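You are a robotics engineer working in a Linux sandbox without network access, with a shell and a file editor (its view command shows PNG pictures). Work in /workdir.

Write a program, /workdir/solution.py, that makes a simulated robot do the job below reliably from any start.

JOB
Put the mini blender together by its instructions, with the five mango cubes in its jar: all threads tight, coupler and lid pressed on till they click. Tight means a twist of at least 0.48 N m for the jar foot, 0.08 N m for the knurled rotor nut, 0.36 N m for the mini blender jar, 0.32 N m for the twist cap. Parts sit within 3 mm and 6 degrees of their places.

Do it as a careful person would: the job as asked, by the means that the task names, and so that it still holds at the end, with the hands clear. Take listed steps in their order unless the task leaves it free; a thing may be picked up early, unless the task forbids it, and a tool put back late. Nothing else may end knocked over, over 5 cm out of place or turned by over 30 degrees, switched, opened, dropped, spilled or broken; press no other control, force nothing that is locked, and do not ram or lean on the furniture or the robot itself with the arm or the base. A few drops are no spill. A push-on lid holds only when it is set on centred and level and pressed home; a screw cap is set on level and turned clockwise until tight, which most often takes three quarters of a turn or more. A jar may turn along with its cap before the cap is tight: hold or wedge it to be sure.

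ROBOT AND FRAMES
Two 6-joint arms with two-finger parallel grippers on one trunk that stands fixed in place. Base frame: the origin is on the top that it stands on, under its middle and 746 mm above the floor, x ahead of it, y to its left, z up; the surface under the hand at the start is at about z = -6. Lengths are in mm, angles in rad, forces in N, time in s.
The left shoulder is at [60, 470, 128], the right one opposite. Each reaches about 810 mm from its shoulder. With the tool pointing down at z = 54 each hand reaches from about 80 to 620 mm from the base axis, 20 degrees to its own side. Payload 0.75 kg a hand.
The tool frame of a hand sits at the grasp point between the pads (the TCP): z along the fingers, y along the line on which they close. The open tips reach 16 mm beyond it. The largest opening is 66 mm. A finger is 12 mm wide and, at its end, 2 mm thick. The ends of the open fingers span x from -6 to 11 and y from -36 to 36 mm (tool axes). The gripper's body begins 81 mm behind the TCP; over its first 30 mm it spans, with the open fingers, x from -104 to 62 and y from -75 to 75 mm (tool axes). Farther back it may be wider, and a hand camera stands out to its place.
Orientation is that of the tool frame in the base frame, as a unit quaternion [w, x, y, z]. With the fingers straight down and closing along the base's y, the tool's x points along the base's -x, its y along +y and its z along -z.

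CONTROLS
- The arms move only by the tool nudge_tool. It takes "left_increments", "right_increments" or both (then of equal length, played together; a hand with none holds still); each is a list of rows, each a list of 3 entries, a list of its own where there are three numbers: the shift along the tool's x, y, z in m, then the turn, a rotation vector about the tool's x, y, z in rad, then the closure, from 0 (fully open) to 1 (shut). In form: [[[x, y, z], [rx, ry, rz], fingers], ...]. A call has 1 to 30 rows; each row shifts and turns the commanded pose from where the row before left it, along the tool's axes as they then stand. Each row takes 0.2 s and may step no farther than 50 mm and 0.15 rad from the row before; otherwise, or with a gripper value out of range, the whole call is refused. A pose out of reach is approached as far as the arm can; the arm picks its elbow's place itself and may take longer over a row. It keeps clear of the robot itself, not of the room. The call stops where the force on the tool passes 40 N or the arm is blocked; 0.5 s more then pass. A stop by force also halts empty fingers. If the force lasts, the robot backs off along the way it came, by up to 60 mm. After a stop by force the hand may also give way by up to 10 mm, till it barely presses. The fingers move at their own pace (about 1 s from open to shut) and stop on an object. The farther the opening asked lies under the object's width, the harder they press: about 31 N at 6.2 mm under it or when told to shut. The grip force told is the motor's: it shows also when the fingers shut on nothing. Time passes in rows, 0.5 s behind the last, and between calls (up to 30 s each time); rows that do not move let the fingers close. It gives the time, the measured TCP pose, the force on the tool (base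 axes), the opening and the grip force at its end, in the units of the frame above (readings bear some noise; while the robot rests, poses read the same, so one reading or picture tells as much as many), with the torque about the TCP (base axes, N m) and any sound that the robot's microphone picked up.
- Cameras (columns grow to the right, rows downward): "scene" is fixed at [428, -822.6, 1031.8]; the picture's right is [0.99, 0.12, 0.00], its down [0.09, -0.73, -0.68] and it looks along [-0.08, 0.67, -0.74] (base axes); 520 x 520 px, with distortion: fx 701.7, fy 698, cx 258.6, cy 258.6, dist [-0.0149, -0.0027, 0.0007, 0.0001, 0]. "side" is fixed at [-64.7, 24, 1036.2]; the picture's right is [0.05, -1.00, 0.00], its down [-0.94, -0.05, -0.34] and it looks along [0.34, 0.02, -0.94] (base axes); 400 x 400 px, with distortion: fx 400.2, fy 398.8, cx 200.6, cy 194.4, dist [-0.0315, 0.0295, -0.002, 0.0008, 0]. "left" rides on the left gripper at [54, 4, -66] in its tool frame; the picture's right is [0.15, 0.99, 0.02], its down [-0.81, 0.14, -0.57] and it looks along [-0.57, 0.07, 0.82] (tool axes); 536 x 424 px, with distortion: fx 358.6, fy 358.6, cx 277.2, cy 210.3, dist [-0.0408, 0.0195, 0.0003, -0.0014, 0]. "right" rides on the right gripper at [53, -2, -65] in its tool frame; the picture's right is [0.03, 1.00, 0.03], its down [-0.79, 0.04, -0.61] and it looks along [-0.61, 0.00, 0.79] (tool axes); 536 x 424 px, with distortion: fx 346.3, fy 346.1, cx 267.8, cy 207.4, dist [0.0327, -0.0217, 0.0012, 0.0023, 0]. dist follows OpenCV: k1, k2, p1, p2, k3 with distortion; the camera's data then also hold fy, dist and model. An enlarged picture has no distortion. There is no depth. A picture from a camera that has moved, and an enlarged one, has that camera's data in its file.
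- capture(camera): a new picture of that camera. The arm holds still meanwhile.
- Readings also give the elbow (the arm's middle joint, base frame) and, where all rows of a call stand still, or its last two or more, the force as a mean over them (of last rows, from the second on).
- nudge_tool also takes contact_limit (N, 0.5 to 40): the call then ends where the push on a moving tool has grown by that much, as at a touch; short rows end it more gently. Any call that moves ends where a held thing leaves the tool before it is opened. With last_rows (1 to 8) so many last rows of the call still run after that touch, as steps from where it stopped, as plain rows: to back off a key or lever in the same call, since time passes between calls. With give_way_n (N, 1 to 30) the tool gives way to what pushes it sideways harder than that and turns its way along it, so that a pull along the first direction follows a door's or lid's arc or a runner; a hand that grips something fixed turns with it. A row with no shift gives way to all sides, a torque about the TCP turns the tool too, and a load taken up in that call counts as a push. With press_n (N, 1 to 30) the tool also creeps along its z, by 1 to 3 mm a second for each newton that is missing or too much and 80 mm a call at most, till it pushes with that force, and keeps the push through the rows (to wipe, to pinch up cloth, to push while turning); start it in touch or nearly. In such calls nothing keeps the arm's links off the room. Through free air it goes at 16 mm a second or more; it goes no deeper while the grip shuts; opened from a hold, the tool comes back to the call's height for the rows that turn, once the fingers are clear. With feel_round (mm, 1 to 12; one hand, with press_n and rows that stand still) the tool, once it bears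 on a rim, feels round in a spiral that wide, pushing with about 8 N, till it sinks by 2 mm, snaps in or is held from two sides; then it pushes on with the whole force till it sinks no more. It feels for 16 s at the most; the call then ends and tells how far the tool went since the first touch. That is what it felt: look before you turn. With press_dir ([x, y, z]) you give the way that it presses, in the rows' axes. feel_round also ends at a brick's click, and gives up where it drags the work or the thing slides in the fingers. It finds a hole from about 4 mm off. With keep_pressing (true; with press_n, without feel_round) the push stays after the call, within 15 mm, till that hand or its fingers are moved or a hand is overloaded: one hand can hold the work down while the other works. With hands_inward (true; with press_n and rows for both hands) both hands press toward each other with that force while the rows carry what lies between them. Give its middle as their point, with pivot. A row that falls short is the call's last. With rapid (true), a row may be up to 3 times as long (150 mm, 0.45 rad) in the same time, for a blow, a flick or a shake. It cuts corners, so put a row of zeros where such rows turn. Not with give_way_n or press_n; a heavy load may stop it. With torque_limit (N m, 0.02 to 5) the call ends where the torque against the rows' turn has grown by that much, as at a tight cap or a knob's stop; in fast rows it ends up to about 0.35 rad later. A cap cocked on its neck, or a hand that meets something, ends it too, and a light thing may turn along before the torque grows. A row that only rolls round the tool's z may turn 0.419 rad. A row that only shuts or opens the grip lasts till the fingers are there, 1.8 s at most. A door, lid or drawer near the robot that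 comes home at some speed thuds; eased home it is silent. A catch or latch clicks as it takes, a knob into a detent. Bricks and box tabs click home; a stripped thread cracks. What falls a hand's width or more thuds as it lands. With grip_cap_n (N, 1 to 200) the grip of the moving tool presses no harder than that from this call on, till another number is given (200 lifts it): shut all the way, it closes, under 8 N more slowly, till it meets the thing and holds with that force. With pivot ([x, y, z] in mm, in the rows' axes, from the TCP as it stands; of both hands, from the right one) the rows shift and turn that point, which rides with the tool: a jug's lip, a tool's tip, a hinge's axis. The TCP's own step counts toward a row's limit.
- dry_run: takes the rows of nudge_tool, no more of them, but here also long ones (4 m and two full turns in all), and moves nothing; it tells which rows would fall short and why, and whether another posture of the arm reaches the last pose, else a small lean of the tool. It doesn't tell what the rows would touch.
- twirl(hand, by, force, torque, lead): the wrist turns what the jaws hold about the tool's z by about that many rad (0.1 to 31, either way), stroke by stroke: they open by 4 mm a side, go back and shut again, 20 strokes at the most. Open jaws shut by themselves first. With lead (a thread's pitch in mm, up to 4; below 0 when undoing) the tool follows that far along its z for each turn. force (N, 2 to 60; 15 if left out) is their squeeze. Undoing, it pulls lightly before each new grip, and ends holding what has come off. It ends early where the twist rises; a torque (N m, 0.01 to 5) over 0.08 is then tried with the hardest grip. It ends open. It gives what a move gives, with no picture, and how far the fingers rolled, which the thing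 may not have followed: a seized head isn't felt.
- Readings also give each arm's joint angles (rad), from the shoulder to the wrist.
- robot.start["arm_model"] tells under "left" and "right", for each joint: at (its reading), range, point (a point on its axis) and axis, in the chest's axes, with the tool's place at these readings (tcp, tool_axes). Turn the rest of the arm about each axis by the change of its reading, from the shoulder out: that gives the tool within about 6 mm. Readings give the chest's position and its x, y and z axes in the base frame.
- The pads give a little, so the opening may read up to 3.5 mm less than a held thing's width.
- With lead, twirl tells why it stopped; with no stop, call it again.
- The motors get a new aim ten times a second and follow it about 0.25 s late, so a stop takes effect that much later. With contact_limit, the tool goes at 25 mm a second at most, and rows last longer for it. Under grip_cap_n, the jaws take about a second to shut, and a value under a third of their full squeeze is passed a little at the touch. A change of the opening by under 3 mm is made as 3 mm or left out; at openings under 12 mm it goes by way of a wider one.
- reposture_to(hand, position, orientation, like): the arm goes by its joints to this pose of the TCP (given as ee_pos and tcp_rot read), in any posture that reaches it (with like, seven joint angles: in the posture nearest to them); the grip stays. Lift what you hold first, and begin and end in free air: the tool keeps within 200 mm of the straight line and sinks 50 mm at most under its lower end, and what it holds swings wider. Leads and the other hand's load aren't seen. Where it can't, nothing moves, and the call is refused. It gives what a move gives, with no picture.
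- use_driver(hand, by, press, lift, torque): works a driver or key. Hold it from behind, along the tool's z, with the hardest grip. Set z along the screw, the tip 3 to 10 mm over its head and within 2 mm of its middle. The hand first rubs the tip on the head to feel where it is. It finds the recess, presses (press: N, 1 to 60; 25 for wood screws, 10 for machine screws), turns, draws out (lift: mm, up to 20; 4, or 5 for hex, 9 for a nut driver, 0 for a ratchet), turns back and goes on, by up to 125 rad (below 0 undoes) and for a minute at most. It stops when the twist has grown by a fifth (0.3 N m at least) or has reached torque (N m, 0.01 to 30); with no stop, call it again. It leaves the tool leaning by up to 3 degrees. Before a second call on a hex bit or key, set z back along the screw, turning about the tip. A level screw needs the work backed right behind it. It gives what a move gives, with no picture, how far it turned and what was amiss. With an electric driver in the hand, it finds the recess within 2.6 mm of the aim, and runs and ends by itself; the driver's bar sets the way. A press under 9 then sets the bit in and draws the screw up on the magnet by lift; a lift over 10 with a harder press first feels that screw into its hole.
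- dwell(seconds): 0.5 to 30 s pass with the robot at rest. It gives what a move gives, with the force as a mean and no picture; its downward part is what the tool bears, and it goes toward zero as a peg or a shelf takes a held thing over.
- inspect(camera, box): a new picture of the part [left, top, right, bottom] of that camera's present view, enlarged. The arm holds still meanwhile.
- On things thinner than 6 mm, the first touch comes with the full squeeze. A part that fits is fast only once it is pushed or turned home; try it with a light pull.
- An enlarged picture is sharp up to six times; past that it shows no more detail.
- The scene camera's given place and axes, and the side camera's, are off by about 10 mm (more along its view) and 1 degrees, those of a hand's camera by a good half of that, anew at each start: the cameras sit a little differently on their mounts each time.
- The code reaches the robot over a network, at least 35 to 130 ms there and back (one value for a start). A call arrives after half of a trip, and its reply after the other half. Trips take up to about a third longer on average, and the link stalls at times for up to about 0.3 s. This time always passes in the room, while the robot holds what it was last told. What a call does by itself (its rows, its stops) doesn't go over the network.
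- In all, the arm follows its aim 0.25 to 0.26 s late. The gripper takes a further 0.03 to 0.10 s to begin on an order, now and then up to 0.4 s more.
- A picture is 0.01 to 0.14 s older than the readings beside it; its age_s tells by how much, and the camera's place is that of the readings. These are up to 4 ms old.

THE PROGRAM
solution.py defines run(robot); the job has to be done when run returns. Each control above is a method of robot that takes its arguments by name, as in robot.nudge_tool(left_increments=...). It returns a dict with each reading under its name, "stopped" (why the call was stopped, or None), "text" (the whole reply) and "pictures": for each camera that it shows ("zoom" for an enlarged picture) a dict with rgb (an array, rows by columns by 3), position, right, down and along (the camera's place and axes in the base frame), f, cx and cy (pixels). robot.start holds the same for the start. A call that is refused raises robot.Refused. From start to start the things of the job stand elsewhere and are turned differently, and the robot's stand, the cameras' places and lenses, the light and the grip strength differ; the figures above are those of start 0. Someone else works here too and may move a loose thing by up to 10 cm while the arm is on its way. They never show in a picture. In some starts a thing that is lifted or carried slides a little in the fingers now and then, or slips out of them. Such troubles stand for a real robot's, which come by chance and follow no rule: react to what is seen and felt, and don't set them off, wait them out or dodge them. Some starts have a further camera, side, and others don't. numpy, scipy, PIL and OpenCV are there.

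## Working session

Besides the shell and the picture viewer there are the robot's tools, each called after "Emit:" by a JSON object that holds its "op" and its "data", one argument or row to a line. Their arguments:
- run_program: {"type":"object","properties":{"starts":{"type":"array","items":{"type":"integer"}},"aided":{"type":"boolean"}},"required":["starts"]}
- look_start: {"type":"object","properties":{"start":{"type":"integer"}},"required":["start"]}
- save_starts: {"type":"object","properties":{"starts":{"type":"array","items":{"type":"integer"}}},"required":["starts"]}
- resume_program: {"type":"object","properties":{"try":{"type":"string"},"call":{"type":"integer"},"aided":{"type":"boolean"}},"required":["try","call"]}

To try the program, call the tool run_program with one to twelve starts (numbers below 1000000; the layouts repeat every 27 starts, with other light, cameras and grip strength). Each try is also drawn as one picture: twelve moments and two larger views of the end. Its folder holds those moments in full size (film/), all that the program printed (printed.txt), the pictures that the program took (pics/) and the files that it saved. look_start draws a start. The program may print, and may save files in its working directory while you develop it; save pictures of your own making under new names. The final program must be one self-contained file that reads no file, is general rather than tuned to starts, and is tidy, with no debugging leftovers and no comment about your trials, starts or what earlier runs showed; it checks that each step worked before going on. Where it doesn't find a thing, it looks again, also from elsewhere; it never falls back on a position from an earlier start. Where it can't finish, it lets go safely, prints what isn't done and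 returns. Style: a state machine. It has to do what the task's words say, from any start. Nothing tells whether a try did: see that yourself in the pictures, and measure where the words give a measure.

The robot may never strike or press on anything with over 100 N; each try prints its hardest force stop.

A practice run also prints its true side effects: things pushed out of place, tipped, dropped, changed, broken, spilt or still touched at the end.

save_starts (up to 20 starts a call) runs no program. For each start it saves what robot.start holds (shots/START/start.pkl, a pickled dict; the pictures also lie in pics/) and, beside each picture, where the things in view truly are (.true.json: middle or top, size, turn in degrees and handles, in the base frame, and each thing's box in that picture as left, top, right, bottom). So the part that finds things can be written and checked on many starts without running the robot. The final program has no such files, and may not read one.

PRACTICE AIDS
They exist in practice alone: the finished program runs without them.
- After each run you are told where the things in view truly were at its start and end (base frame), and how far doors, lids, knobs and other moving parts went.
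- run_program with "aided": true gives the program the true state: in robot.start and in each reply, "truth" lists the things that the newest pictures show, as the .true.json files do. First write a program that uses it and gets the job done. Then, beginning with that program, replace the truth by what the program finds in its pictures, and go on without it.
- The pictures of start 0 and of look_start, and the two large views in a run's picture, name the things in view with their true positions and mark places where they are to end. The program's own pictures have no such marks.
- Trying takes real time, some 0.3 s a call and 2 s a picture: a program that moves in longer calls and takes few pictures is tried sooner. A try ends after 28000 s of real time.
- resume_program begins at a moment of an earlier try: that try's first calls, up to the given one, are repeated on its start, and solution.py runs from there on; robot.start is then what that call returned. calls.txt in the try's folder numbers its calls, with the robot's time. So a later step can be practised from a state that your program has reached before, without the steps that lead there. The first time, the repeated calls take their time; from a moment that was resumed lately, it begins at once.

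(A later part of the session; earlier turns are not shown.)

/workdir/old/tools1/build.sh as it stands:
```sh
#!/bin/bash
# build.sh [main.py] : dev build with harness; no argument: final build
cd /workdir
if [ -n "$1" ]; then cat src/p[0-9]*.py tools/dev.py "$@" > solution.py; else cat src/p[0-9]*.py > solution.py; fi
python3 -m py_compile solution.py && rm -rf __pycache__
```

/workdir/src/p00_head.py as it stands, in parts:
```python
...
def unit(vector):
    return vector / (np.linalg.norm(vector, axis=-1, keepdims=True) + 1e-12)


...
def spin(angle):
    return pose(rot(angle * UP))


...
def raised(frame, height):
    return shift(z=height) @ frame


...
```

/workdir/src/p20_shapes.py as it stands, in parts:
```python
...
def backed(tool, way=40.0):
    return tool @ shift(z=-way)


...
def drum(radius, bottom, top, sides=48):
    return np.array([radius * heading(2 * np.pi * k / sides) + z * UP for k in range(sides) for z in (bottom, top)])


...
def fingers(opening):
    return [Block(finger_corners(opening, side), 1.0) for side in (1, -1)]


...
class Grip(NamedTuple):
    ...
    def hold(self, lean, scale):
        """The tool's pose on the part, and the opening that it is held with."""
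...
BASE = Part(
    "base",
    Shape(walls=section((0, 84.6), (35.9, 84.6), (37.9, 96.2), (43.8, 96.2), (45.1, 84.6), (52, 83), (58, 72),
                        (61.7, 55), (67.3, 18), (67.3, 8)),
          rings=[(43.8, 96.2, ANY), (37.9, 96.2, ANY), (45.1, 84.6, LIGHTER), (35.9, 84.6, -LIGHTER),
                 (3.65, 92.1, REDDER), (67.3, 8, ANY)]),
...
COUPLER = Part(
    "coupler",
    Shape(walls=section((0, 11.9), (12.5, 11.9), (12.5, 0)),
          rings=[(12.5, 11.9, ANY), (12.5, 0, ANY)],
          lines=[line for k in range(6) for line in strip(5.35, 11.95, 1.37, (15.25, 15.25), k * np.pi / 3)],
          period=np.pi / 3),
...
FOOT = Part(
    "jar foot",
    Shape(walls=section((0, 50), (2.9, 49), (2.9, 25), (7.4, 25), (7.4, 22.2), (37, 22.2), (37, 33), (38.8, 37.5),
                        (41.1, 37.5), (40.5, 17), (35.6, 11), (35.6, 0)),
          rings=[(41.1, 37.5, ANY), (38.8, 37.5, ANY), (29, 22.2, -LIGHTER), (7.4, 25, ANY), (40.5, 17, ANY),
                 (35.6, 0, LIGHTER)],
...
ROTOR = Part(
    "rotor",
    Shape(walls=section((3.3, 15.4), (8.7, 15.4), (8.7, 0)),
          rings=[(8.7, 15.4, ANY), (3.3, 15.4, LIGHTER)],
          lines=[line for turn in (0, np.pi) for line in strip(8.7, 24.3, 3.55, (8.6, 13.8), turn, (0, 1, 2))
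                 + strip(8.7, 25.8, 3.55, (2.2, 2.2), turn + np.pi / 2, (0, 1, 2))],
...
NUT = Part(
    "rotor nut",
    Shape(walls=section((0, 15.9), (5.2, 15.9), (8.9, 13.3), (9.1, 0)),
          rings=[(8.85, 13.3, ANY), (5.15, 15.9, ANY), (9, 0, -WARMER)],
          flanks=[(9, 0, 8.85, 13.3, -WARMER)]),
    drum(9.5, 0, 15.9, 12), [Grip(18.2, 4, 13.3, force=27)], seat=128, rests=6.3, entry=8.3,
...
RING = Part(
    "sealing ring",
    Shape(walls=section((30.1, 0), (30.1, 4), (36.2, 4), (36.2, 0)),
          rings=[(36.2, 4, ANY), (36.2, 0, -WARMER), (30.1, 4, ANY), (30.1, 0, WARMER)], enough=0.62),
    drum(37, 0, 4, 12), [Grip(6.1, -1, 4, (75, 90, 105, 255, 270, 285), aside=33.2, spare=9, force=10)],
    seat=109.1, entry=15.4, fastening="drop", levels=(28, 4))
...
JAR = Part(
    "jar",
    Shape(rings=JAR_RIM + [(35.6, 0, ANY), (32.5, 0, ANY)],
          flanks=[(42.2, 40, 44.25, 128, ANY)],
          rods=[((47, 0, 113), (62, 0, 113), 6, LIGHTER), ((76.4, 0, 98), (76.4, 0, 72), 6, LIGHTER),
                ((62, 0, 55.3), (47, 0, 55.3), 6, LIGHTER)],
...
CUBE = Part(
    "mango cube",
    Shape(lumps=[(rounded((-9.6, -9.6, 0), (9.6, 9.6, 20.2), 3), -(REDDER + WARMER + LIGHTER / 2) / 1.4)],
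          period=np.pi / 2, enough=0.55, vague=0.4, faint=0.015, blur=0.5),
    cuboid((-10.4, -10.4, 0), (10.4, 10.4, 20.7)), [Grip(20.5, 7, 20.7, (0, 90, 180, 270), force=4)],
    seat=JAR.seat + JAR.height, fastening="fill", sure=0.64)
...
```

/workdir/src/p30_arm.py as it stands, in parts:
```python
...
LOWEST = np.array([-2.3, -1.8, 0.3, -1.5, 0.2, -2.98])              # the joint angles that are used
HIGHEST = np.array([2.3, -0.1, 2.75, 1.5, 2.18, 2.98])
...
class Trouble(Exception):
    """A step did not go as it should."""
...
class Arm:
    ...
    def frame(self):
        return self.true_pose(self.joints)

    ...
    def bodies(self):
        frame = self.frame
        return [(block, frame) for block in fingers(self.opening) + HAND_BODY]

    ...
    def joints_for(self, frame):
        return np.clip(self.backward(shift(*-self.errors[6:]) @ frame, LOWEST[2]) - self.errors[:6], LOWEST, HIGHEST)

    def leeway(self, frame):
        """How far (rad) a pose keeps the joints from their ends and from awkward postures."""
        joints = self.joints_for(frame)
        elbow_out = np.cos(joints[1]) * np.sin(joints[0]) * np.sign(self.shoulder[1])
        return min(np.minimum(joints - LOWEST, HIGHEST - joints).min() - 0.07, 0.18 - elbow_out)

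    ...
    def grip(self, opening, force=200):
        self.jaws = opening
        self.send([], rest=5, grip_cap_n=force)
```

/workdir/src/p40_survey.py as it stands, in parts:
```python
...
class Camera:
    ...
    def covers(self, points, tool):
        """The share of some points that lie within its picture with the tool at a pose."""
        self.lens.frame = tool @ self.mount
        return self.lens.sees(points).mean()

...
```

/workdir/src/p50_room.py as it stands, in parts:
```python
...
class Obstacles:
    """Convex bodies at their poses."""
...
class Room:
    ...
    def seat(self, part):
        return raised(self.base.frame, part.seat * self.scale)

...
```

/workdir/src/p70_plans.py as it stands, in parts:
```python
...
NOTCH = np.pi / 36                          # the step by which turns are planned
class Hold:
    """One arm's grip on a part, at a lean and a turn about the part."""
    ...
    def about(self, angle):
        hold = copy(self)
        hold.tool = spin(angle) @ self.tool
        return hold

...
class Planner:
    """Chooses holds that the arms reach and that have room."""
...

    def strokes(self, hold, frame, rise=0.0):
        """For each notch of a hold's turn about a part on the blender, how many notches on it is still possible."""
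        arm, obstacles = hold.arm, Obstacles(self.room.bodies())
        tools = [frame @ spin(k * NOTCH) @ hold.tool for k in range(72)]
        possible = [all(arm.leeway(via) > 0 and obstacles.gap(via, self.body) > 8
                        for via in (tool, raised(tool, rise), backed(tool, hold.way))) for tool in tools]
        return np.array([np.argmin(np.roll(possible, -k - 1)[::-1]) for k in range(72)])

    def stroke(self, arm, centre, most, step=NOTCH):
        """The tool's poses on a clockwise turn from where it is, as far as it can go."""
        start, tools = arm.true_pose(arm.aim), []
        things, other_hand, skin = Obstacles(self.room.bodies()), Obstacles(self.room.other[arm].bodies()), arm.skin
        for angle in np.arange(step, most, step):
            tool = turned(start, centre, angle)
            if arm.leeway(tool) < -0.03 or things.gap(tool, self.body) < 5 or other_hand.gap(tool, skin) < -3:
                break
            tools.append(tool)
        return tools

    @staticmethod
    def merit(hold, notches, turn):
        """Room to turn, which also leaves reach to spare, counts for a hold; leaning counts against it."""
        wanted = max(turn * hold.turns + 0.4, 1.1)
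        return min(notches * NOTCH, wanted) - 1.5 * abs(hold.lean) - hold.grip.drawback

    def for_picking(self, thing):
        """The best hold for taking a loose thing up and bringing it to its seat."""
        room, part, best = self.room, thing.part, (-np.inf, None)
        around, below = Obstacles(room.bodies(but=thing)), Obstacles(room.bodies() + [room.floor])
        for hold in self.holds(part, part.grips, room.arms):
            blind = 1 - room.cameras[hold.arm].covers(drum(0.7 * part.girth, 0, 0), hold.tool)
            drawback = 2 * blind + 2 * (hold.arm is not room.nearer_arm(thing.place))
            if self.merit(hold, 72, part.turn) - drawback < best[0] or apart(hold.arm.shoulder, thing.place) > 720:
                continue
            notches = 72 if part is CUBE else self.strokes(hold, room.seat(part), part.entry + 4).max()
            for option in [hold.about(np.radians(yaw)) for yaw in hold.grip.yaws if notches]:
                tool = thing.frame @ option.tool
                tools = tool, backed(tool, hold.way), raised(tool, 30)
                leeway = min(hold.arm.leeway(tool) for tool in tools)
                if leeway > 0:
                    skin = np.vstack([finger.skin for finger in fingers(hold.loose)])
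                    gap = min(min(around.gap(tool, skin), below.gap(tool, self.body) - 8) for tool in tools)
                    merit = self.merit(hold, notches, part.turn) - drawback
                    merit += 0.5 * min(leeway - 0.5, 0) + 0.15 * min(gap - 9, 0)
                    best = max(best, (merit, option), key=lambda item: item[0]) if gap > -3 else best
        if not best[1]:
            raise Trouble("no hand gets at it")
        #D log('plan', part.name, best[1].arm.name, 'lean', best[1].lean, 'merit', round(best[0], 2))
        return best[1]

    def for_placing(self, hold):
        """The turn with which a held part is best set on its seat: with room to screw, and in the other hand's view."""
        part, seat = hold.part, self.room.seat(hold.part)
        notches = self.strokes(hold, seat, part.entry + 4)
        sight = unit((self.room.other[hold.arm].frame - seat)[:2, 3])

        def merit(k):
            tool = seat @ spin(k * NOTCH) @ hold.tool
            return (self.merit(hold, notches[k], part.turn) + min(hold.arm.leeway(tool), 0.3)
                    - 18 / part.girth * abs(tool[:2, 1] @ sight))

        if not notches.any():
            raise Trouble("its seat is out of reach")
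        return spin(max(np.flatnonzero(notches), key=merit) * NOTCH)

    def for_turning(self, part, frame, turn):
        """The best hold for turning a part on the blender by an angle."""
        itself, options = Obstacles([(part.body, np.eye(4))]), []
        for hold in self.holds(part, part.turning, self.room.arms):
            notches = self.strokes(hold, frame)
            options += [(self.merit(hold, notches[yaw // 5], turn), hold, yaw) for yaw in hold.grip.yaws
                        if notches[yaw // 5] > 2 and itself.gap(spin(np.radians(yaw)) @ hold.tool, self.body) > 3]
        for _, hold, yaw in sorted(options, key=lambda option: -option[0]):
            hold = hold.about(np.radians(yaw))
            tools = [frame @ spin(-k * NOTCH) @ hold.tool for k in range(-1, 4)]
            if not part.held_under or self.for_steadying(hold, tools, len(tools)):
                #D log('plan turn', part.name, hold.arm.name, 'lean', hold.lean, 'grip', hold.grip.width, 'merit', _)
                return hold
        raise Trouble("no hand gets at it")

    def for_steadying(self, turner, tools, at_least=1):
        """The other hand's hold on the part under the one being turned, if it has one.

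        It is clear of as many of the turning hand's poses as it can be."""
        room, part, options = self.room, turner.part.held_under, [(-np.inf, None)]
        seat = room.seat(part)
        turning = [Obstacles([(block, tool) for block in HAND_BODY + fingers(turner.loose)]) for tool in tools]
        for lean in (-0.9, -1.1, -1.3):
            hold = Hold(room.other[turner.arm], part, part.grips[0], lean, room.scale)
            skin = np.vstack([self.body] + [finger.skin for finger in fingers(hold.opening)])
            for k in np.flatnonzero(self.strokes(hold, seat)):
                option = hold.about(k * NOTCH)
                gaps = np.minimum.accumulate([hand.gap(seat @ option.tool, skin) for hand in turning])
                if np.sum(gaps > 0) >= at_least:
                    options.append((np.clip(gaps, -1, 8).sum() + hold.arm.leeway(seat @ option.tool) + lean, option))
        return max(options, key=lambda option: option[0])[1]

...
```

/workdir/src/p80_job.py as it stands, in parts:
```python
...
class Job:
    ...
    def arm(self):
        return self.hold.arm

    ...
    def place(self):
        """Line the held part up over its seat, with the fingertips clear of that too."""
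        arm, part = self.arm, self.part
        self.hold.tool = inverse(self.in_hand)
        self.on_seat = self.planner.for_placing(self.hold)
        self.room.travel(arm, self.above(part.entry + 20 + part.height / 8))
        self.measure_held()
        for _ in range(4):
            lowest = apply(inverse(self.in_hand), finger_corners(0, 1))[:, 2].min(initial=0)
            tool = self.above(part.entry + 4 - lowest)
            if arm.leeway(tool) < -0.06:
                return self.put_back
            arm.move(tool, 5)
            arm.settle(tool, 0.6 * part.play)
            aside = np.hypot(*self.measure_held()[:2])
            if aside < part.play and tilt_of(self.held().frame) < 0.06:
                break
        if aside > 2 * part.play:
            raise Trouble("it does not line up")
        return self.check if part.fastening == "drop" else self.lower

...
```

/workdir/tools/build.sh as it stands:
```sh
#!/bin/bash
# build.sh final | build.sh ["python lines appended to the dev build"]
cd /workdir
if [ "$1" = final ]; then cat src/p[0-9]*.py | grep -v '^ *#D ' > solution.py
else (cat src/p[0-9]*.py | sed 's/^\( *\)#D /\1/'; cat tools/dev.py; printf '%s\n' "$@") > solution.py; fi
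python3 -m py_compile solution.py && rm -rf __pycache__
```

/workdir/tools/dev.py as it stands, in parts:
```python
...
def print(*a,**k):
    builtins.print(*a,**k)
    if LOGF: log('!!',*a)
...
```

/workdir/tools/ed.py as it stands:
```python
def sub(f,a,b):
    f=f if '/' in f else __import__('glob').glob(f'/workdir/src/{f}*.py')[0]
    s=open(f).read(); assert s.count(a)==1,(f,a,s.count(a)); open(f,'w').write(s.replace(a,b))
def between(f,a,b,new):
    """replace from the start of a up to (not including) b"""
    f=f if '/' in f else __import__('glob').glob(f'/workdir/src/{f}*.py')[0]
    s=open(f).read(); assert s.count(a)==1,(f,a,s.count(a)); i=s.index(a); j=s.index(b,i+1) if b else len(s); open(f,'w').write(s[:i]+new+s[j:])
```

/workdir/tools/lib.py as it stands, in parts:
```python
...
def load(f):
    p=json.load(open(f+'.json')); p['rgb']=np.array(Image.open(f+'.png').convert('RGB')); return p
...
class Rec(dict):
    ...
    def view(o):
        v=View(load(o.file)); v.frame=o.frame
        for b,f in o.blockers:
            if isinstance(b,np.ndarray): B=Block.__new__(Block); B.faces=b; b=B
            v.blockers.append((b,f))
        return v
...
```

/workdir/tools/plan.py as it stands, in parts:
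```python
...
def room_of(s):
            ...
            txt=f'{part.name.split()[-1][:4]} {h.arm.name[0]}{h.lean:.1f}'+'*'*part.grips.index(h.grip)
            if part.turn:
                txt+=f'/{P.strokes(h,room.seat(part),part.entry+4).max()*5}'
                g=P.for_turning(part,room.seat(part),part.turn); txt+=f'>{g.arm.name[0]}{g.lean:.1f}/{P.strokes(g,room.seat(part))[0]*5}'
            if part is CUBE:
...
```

```bash
cd /workdir && cat > /tmp/a.py <<'E'
__name__='x'
exec(open('/workdir/tools/plan.py').read())
for s in (0,1,21):
  room=room_of(s); P=Planner(room); room.built=[BASE,COUPLER,FOOT,ROTOR,NUT,RING]; th=[t for t in room.loose if t.part is JAR][0]; arm=room.arms[1]; seat=room.seat(JAR)
  for lean in (-.6,-.7,-.8,-.9,-1,.6,.7,.8,.9):
    h=Hold(arm,JAR,JAR.grips[1],lean,room.scale); n=P.strokes(h,seat,JAR.entry+4)
    T=[raised(seat@spin(k*NOTCH)@h.tool,14) for k in range(72)]; L=np.array([arm.leeway(t) for t in T]); k=L.argmax()
    pick=max(min(arm.leeway(v) for v in (t,backed(t,h.way),raised(t,30))) for t in [th.frame@h.about(np.radians(y)).tool for y in h.grip.yaws])
    print(s,lean,n.max()*5,'best leeway',L[k].round(2),arm.joints_for(T[k]),'pick',round(pick,2),'blind',round(1-room.cameras[arm].covers(drum(.7*JAR.girth,0,0),h.tool),2))
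print(pickle.load(open('/workdir/shots/0/start.pkl','rb'))['arm_model']['right']['range'], LOWEST,HIGHEST)
E
python3 /tmp/a.py
```

```text
0 -0.6 0 best leeway -0.07 [ 0.99 -0.66  0.3   0.18  1.36  2.83] pick 0.68 blind 0.0
0 -0.7 35 best leeway 0.21 [ 0.95 -0.79  0.58  0.31  1.15  2.66] pick 0.7 blind 0.0
0 -0.8 40 best leeway 0.37 [ 0.91 -0.86  0.74  0.47  1.03  2.46] pick 0.6 blind 0.0
0 -0.9 50 best leeway 0.51 [ 0.9  -0.91  0.88  0.6   0.88  2.34] pick 0.51 blind 0.0
0 -1 55 best leeway 0.59 [ 0.86 -0.92  0.96  0.82  0.86  2.09] pick 0.43 blind 0.0
0 0.6 0 best leeway -0.07 [ 1.11 -0.64  0.3  -0.53  1.61  1.  ] pick 0.61 blind 1.0
0 0.7 40 best leeway 0.13 [ 0.99 -0.76  0.5  -0.26  1.17  0.4 ] pick 0.6 blind 1.0
0 0.8 65 best leeway 0.35 [ 0.98 -0.85  0.72 -0.25  0.94  0.34] pick 0.6 blind 1.0
0 0.9 85 best leeway 0.5 [ 1.01 -0.91  0.87 -0.44  0.81  0.57] pick 0.52 blind 1.0
1 -0.6 45 best leeway 0.36 [ 1.1  -0.89  0.74  0.33  1.22  2.55] pick 0.65 blind 0.0
1 -0.7 50 best leeway 0.49 [ 1.05 -0.94  0.86  0.47  1.12  2.36] pick 0.67 blind 0.0
1 -0.8 55 best leeway 0.62 [ 1.03 -0.99  0.99  0.59  1.    2.25] pick 0.6 blind 0.0
1 -0.9 65 best leeway 0.63 [ 0.99 -1.    1.05  0.78  0.99  2.03] pick 0.51 blind 0.0
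1 -1 65 best leeway 0.54 [ 1.38 -0.91  0.97 -0.81  0.81 -2.1 ] pick 0.44 blind 0.0
1 0.6 70 best leeway 0.32 [ 1.14 -0.87  0.69 -0.21  1.19  0.38] pick 0.55 blind 0.98
1 0.7 90 best leeway 0.49 [ 1.13 -0.95  0.86 -0.2   0.99  0.31] pick 0.57 blind 1.0
1 0.8 105 best leeway 0.62 [ 1.19 -1.    0.99 -0.45  0.9   0.65] pick 0.57 blind 1.0
1 0.9 110 best leeway 0.66 [ 1.27 -1.01  1.05 -0.73  0.93  1.01] pick 0.52 blind 1.0
21 -0.6 45 best leeway 0.32 [ 0.92 -0.87  0.69  0.33  1.24  2.55] pick 0.41 blind 0.0
21 -0.7 50 best leeway 0.45 [ 0.87 -0.92  0.82  0.47  1.14  2.36] pick 0.39 blind 0.0
21 -0.8 55 best leeway 0.58 [ 0.85 -0.97  0.95  0.59  1.02  2.26] pick 0.36 blind 0.0
21 -0.9 60 best leeway 0.59 [ 0.78 -0.95  0.96  0.81  1.1   1.97] pick 0.34 blind 0.0
21 -1 65 best leeway 0.55 [ 1.2  -0.9   0.94 -0.8   0.82 -2.13] pick 0.32 blind 0.0
21 0.6 65 best leeway 0.27 [ 0.96 -0.85  0.64 -0.21  1.22  0.37] pick 0.6 blind 0.83
21 0.7 85 best leeway 0.45 [ 0.97 -0.93  0.82 -0.27  1.03  0.42] pick 0.61 blind 1.0
21 0.8 95 best leeway 0.6 [ 0.99 -1.    0.97 -0.35  0.87  0.5 ] pick 0.59 blind 1.0
21 0.9 110 best leeway 0.65 [ 1.09 -1.    1.02 -0.71  0.93  0.99] pick 0.53 blind 1.0
[[-3.05433, 3.05433], [-1.81514, 1.22173], [0.0, 0.0], [0.03491, 3.10669], [-3.05433, 3.05433], [-1.8326, 2.19911], [-3.05433, 3.05433]] [-2.3  -1.8   0.3  -1.5   0.2  -2.98] [ 2.3  -0.1   2.75  1.5   2.18  2.98]
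```

```bash
cd /workdir && python3 - <<'E'
exec(open('/workdir/tools/ed.py').read())
between('p70',"    def strokes(self","    def stroke(self",'''    def leeways(self, hold, frame, rise=0.0):
        """The arm's leeway for each notch of a hold's turn about a part on the blender; 0 where it is not possible."""
        obstacles, leeways = Obstacles(self.room.bodies()), np.zeros(72)
        for k in range(72):
            tool = frame @ spin(k * NOTCH) @ hold.tool
            tools = tool, raised(tool, rise), backed(tool, hold.way)
            leeway = min(map(hold.arm.leeway, tools))
            if leeway > 0 and all(obstacles.gap(tool, self.body) > 8 for tool in tools):
                leeways[k] = leeway
        return leeways

    @staticmethod
    def strokes(leeways):
        """For each notch, how many notches on clockwise are possible."""
        return np.array([np.argmin(np.roll(leeways > 0, -k - 1)[::-1]) for k in range(72)])

''')
between('p70',"    @staticmethod\n    def merit","    def for_picking",'''    @staticmethod
    def merit(hold, notches, turn, leeway=1.0):
        """Room to turn and reach to spare count for a hold; leaning counts against it."""
        return (min(notches * NOTCH, turn * hold.turns + 0.4) + 1.5 * min(leeway - 0.42, 0)
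                - 1.5 * abs(hold.lean) - hold.grip.drawback)

''')
between('p70',"            notches = 72 if part is CUBE","        if not best[1]:",'''            leeways = np.ones(1) if part is CUBE else self.leeways(hold, room.seat(part), part.entry + 4)
            notches = 72 if part is CUBE else self.strokes(leeways).max()
            for option in [hold.about(np.radians(yaw)) for yaw in hold.grip.yaws if notches]:
                tool = thing.frame @ option.tool
                tools = tool, backed(tool, hold.way), raised(tool, 30)
                leeway = min(map(hold.arm.leeway, tools))
                if leeway > 0:
                    skin = np.vstack([finger.skin for finger in fingers(hold.loose)])
                    gap = min(min(around.gap(tool, skin), below.gap(tool, self.body) - 8) for tool in tools)
                    merit = self.merit(hold, notches, part.turn, leeways.max()) - drawback
                    merit += 0.5 * min(leeway - 0.5, 0) + 0.15 * min(gap - 9, 0)
                    best = max(best, (merit, option), key=lambda item: item[0]) if gap > -3 else best
''')
between('p70',"    def for_placing","    def for_turning",'''    def for_placing(self, hold):
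        """The turn with which a held part is best set on its seat, if the arm reaches that at all.

        It leaves room to screw, and the part in the other hand's view."""
        part, seat = hold.part, self.room.seat(hold.part)
        leeways = self.leeways(hold, seat, part.entry + 4)
        notches, sight = self.strokes(leeways), unit((self.room.other[hold.arm].frame - seat)[:2, 3])

        def merit(k):
            hiding = abs((seat @ spin(k * NOTCH) @ hold.tool)[:2, 1] @ sight)
            return self.merit(hold, notches[k] if hold.turns else 72, part.turn, leeways[k]) - 18 / part.girth * hiding

        return spin(max(np.flatnonzero(leeways), key=merit) * NOTCH) if leeways.any() else None

''')
sub('p70',"notches = self.strokes(hold, frame)","notches = self.strokes(self.leeways(hold, frame))")
sub('p70',"np.flatnonzero(self.strokes(hold, seat))","np.flatnonzero(self.leeways(hold, seat))")
sub('p80',"""        self.on_seat = self.planner.for_placing(self.hold)
""","""        self.on_seat = self.planner.for_placing(self.hold)
        if self.on_seat is None:
            return self.put_back
""")
sub('p80',"""            if arm.leeway(tool) < -0.06:
                return self.put_back
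""","""            if arm.leeway(tool) < -0.06:
                raise Trouble("the arm does not reach its seat this way")
""")
f='/workdir/tools/plan.py'
sub(f,"P.strokes(h,room.seat(part),part.entry+4).max()*5","P.strokes(P.leeways(h,room.seat(part),part.entry+4)).max()*5")
sub(f,"P.strokes(g,room.seat(part))","P.strokes(P.leeways(g,room.seat(part)))")
sub(f,"            if part.turn:\n","            if part is not CUBE: txt+=f'({h.arm.leeway(raised(room.seat(part)@P.for_placing(h)@h.tool,part.entry+4)):.2f})'\n            if part.turn:\n")
E
(timeout 560 python3 tools/plan.py "(0,2,9,15,17,21)" > /tmp/c0.txt 2>&1 &) ; timeout 560 python3 tools/cap.py "(0,1,2,8,11,17,19,21)" 0 > /tmp/c1.txt 2>&1; sleep 45; cat /tmp/c0.txt /tmp/c1.txt | sed -E 's/( [lr]-?\.[0-9]>\.[0-9]\*?)+ lid/ .. lid/'
```

```text
0 foot l.0*(.52)/160>l.4/140 nut l.2(.15)/180>l.1/180 jar r-.8(.39)/40>l.6/130 .. lid r.9(.37) cap r.9(.18)/55>l.6/105
2 foot l.0(.47)/160>l.4/150 nut r.7(.32)/140>l.1/185 jar r-.6(.42)/50>l.6/135 .. lid r.7(.42) cap r.8(.38)/90>l.6/115
9 foot l-.2*(.39)/75>l.4/135 nut r.1(.06)/330>r.0/330 jar r-.2*(.40)/80>r.6/150 .. lid r.4(.41) cap r.6(.44)/130>l1.0/125
15 foot l-.2(.39)/75>r.4/135 nut r.0(.05)/335>r.0/335 jar r-.3*(.45)/75>r.6/145 .. lid r.4(.37) cap r.5(.29)/110>l1.0/125
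17 foot l.0*(.64)/335>l.4/185 nut r.7(.08)/120>l.0/330 jar r-.7(.43)/45>l.2/180 .. lid r.8(.41) cap r.9(.22)/90>l.4/130
21 foot l.0(.40)/135>l.4/135 nut r.5(.10)/95>l.3/150 jar r-.6(.32)/45>l.6/120 .. lid r.8(.40) cap r.7(.02)/55>l.7/110
0 [422.  70.] r.9/-.9:50 l.6/-1.3:105 l.6/-1.3:65 l.6/-1.3:105 l.6/-1.1:65
1 [315.  88.] r.8/-1.1:75 l.1/-1.3:105 l.4/-1.3:105 l-.1/-1.3:105 l.1/-1.3:105
2 [383.  36.] r.8/-1.1:75 l.6/-1.3:105 r-.7/-1.3:30 r.7/-1.1:75 l.5/-.9:65
8 [280. -47.] r.3/-1.3:105 r.2/-1.3:105 r-.3/-1.3:75 r.2/-1.3:105 r-.3/-1.1:60
11 [376.   7.] r.8/-1.3:105 l.7/-1.3:105 r-.6/-1.1:40 r.6/-1.1:80 l.6/-.9:65
17 [355.  78.] r.9/-1.1:85 l.3/-1.3:105 r.8/-.9:25 l-.3/-1.1:50 l.2/-1.3:90
19 [393.  46.] r.8/-1.3:65 l.6/-1.3:105 r.8/-1.1:30 r.7/-.9:65 l.5/-.9:65
21 [412.  37.] r.7/-1.1:55 l.7/-1.3:105 r-.7/-1.1:25 r.8/-1.3:75 l.6/-.9:60
```

```bash
cd /workdir && tools/build.sh
```

```text
(no output)
```

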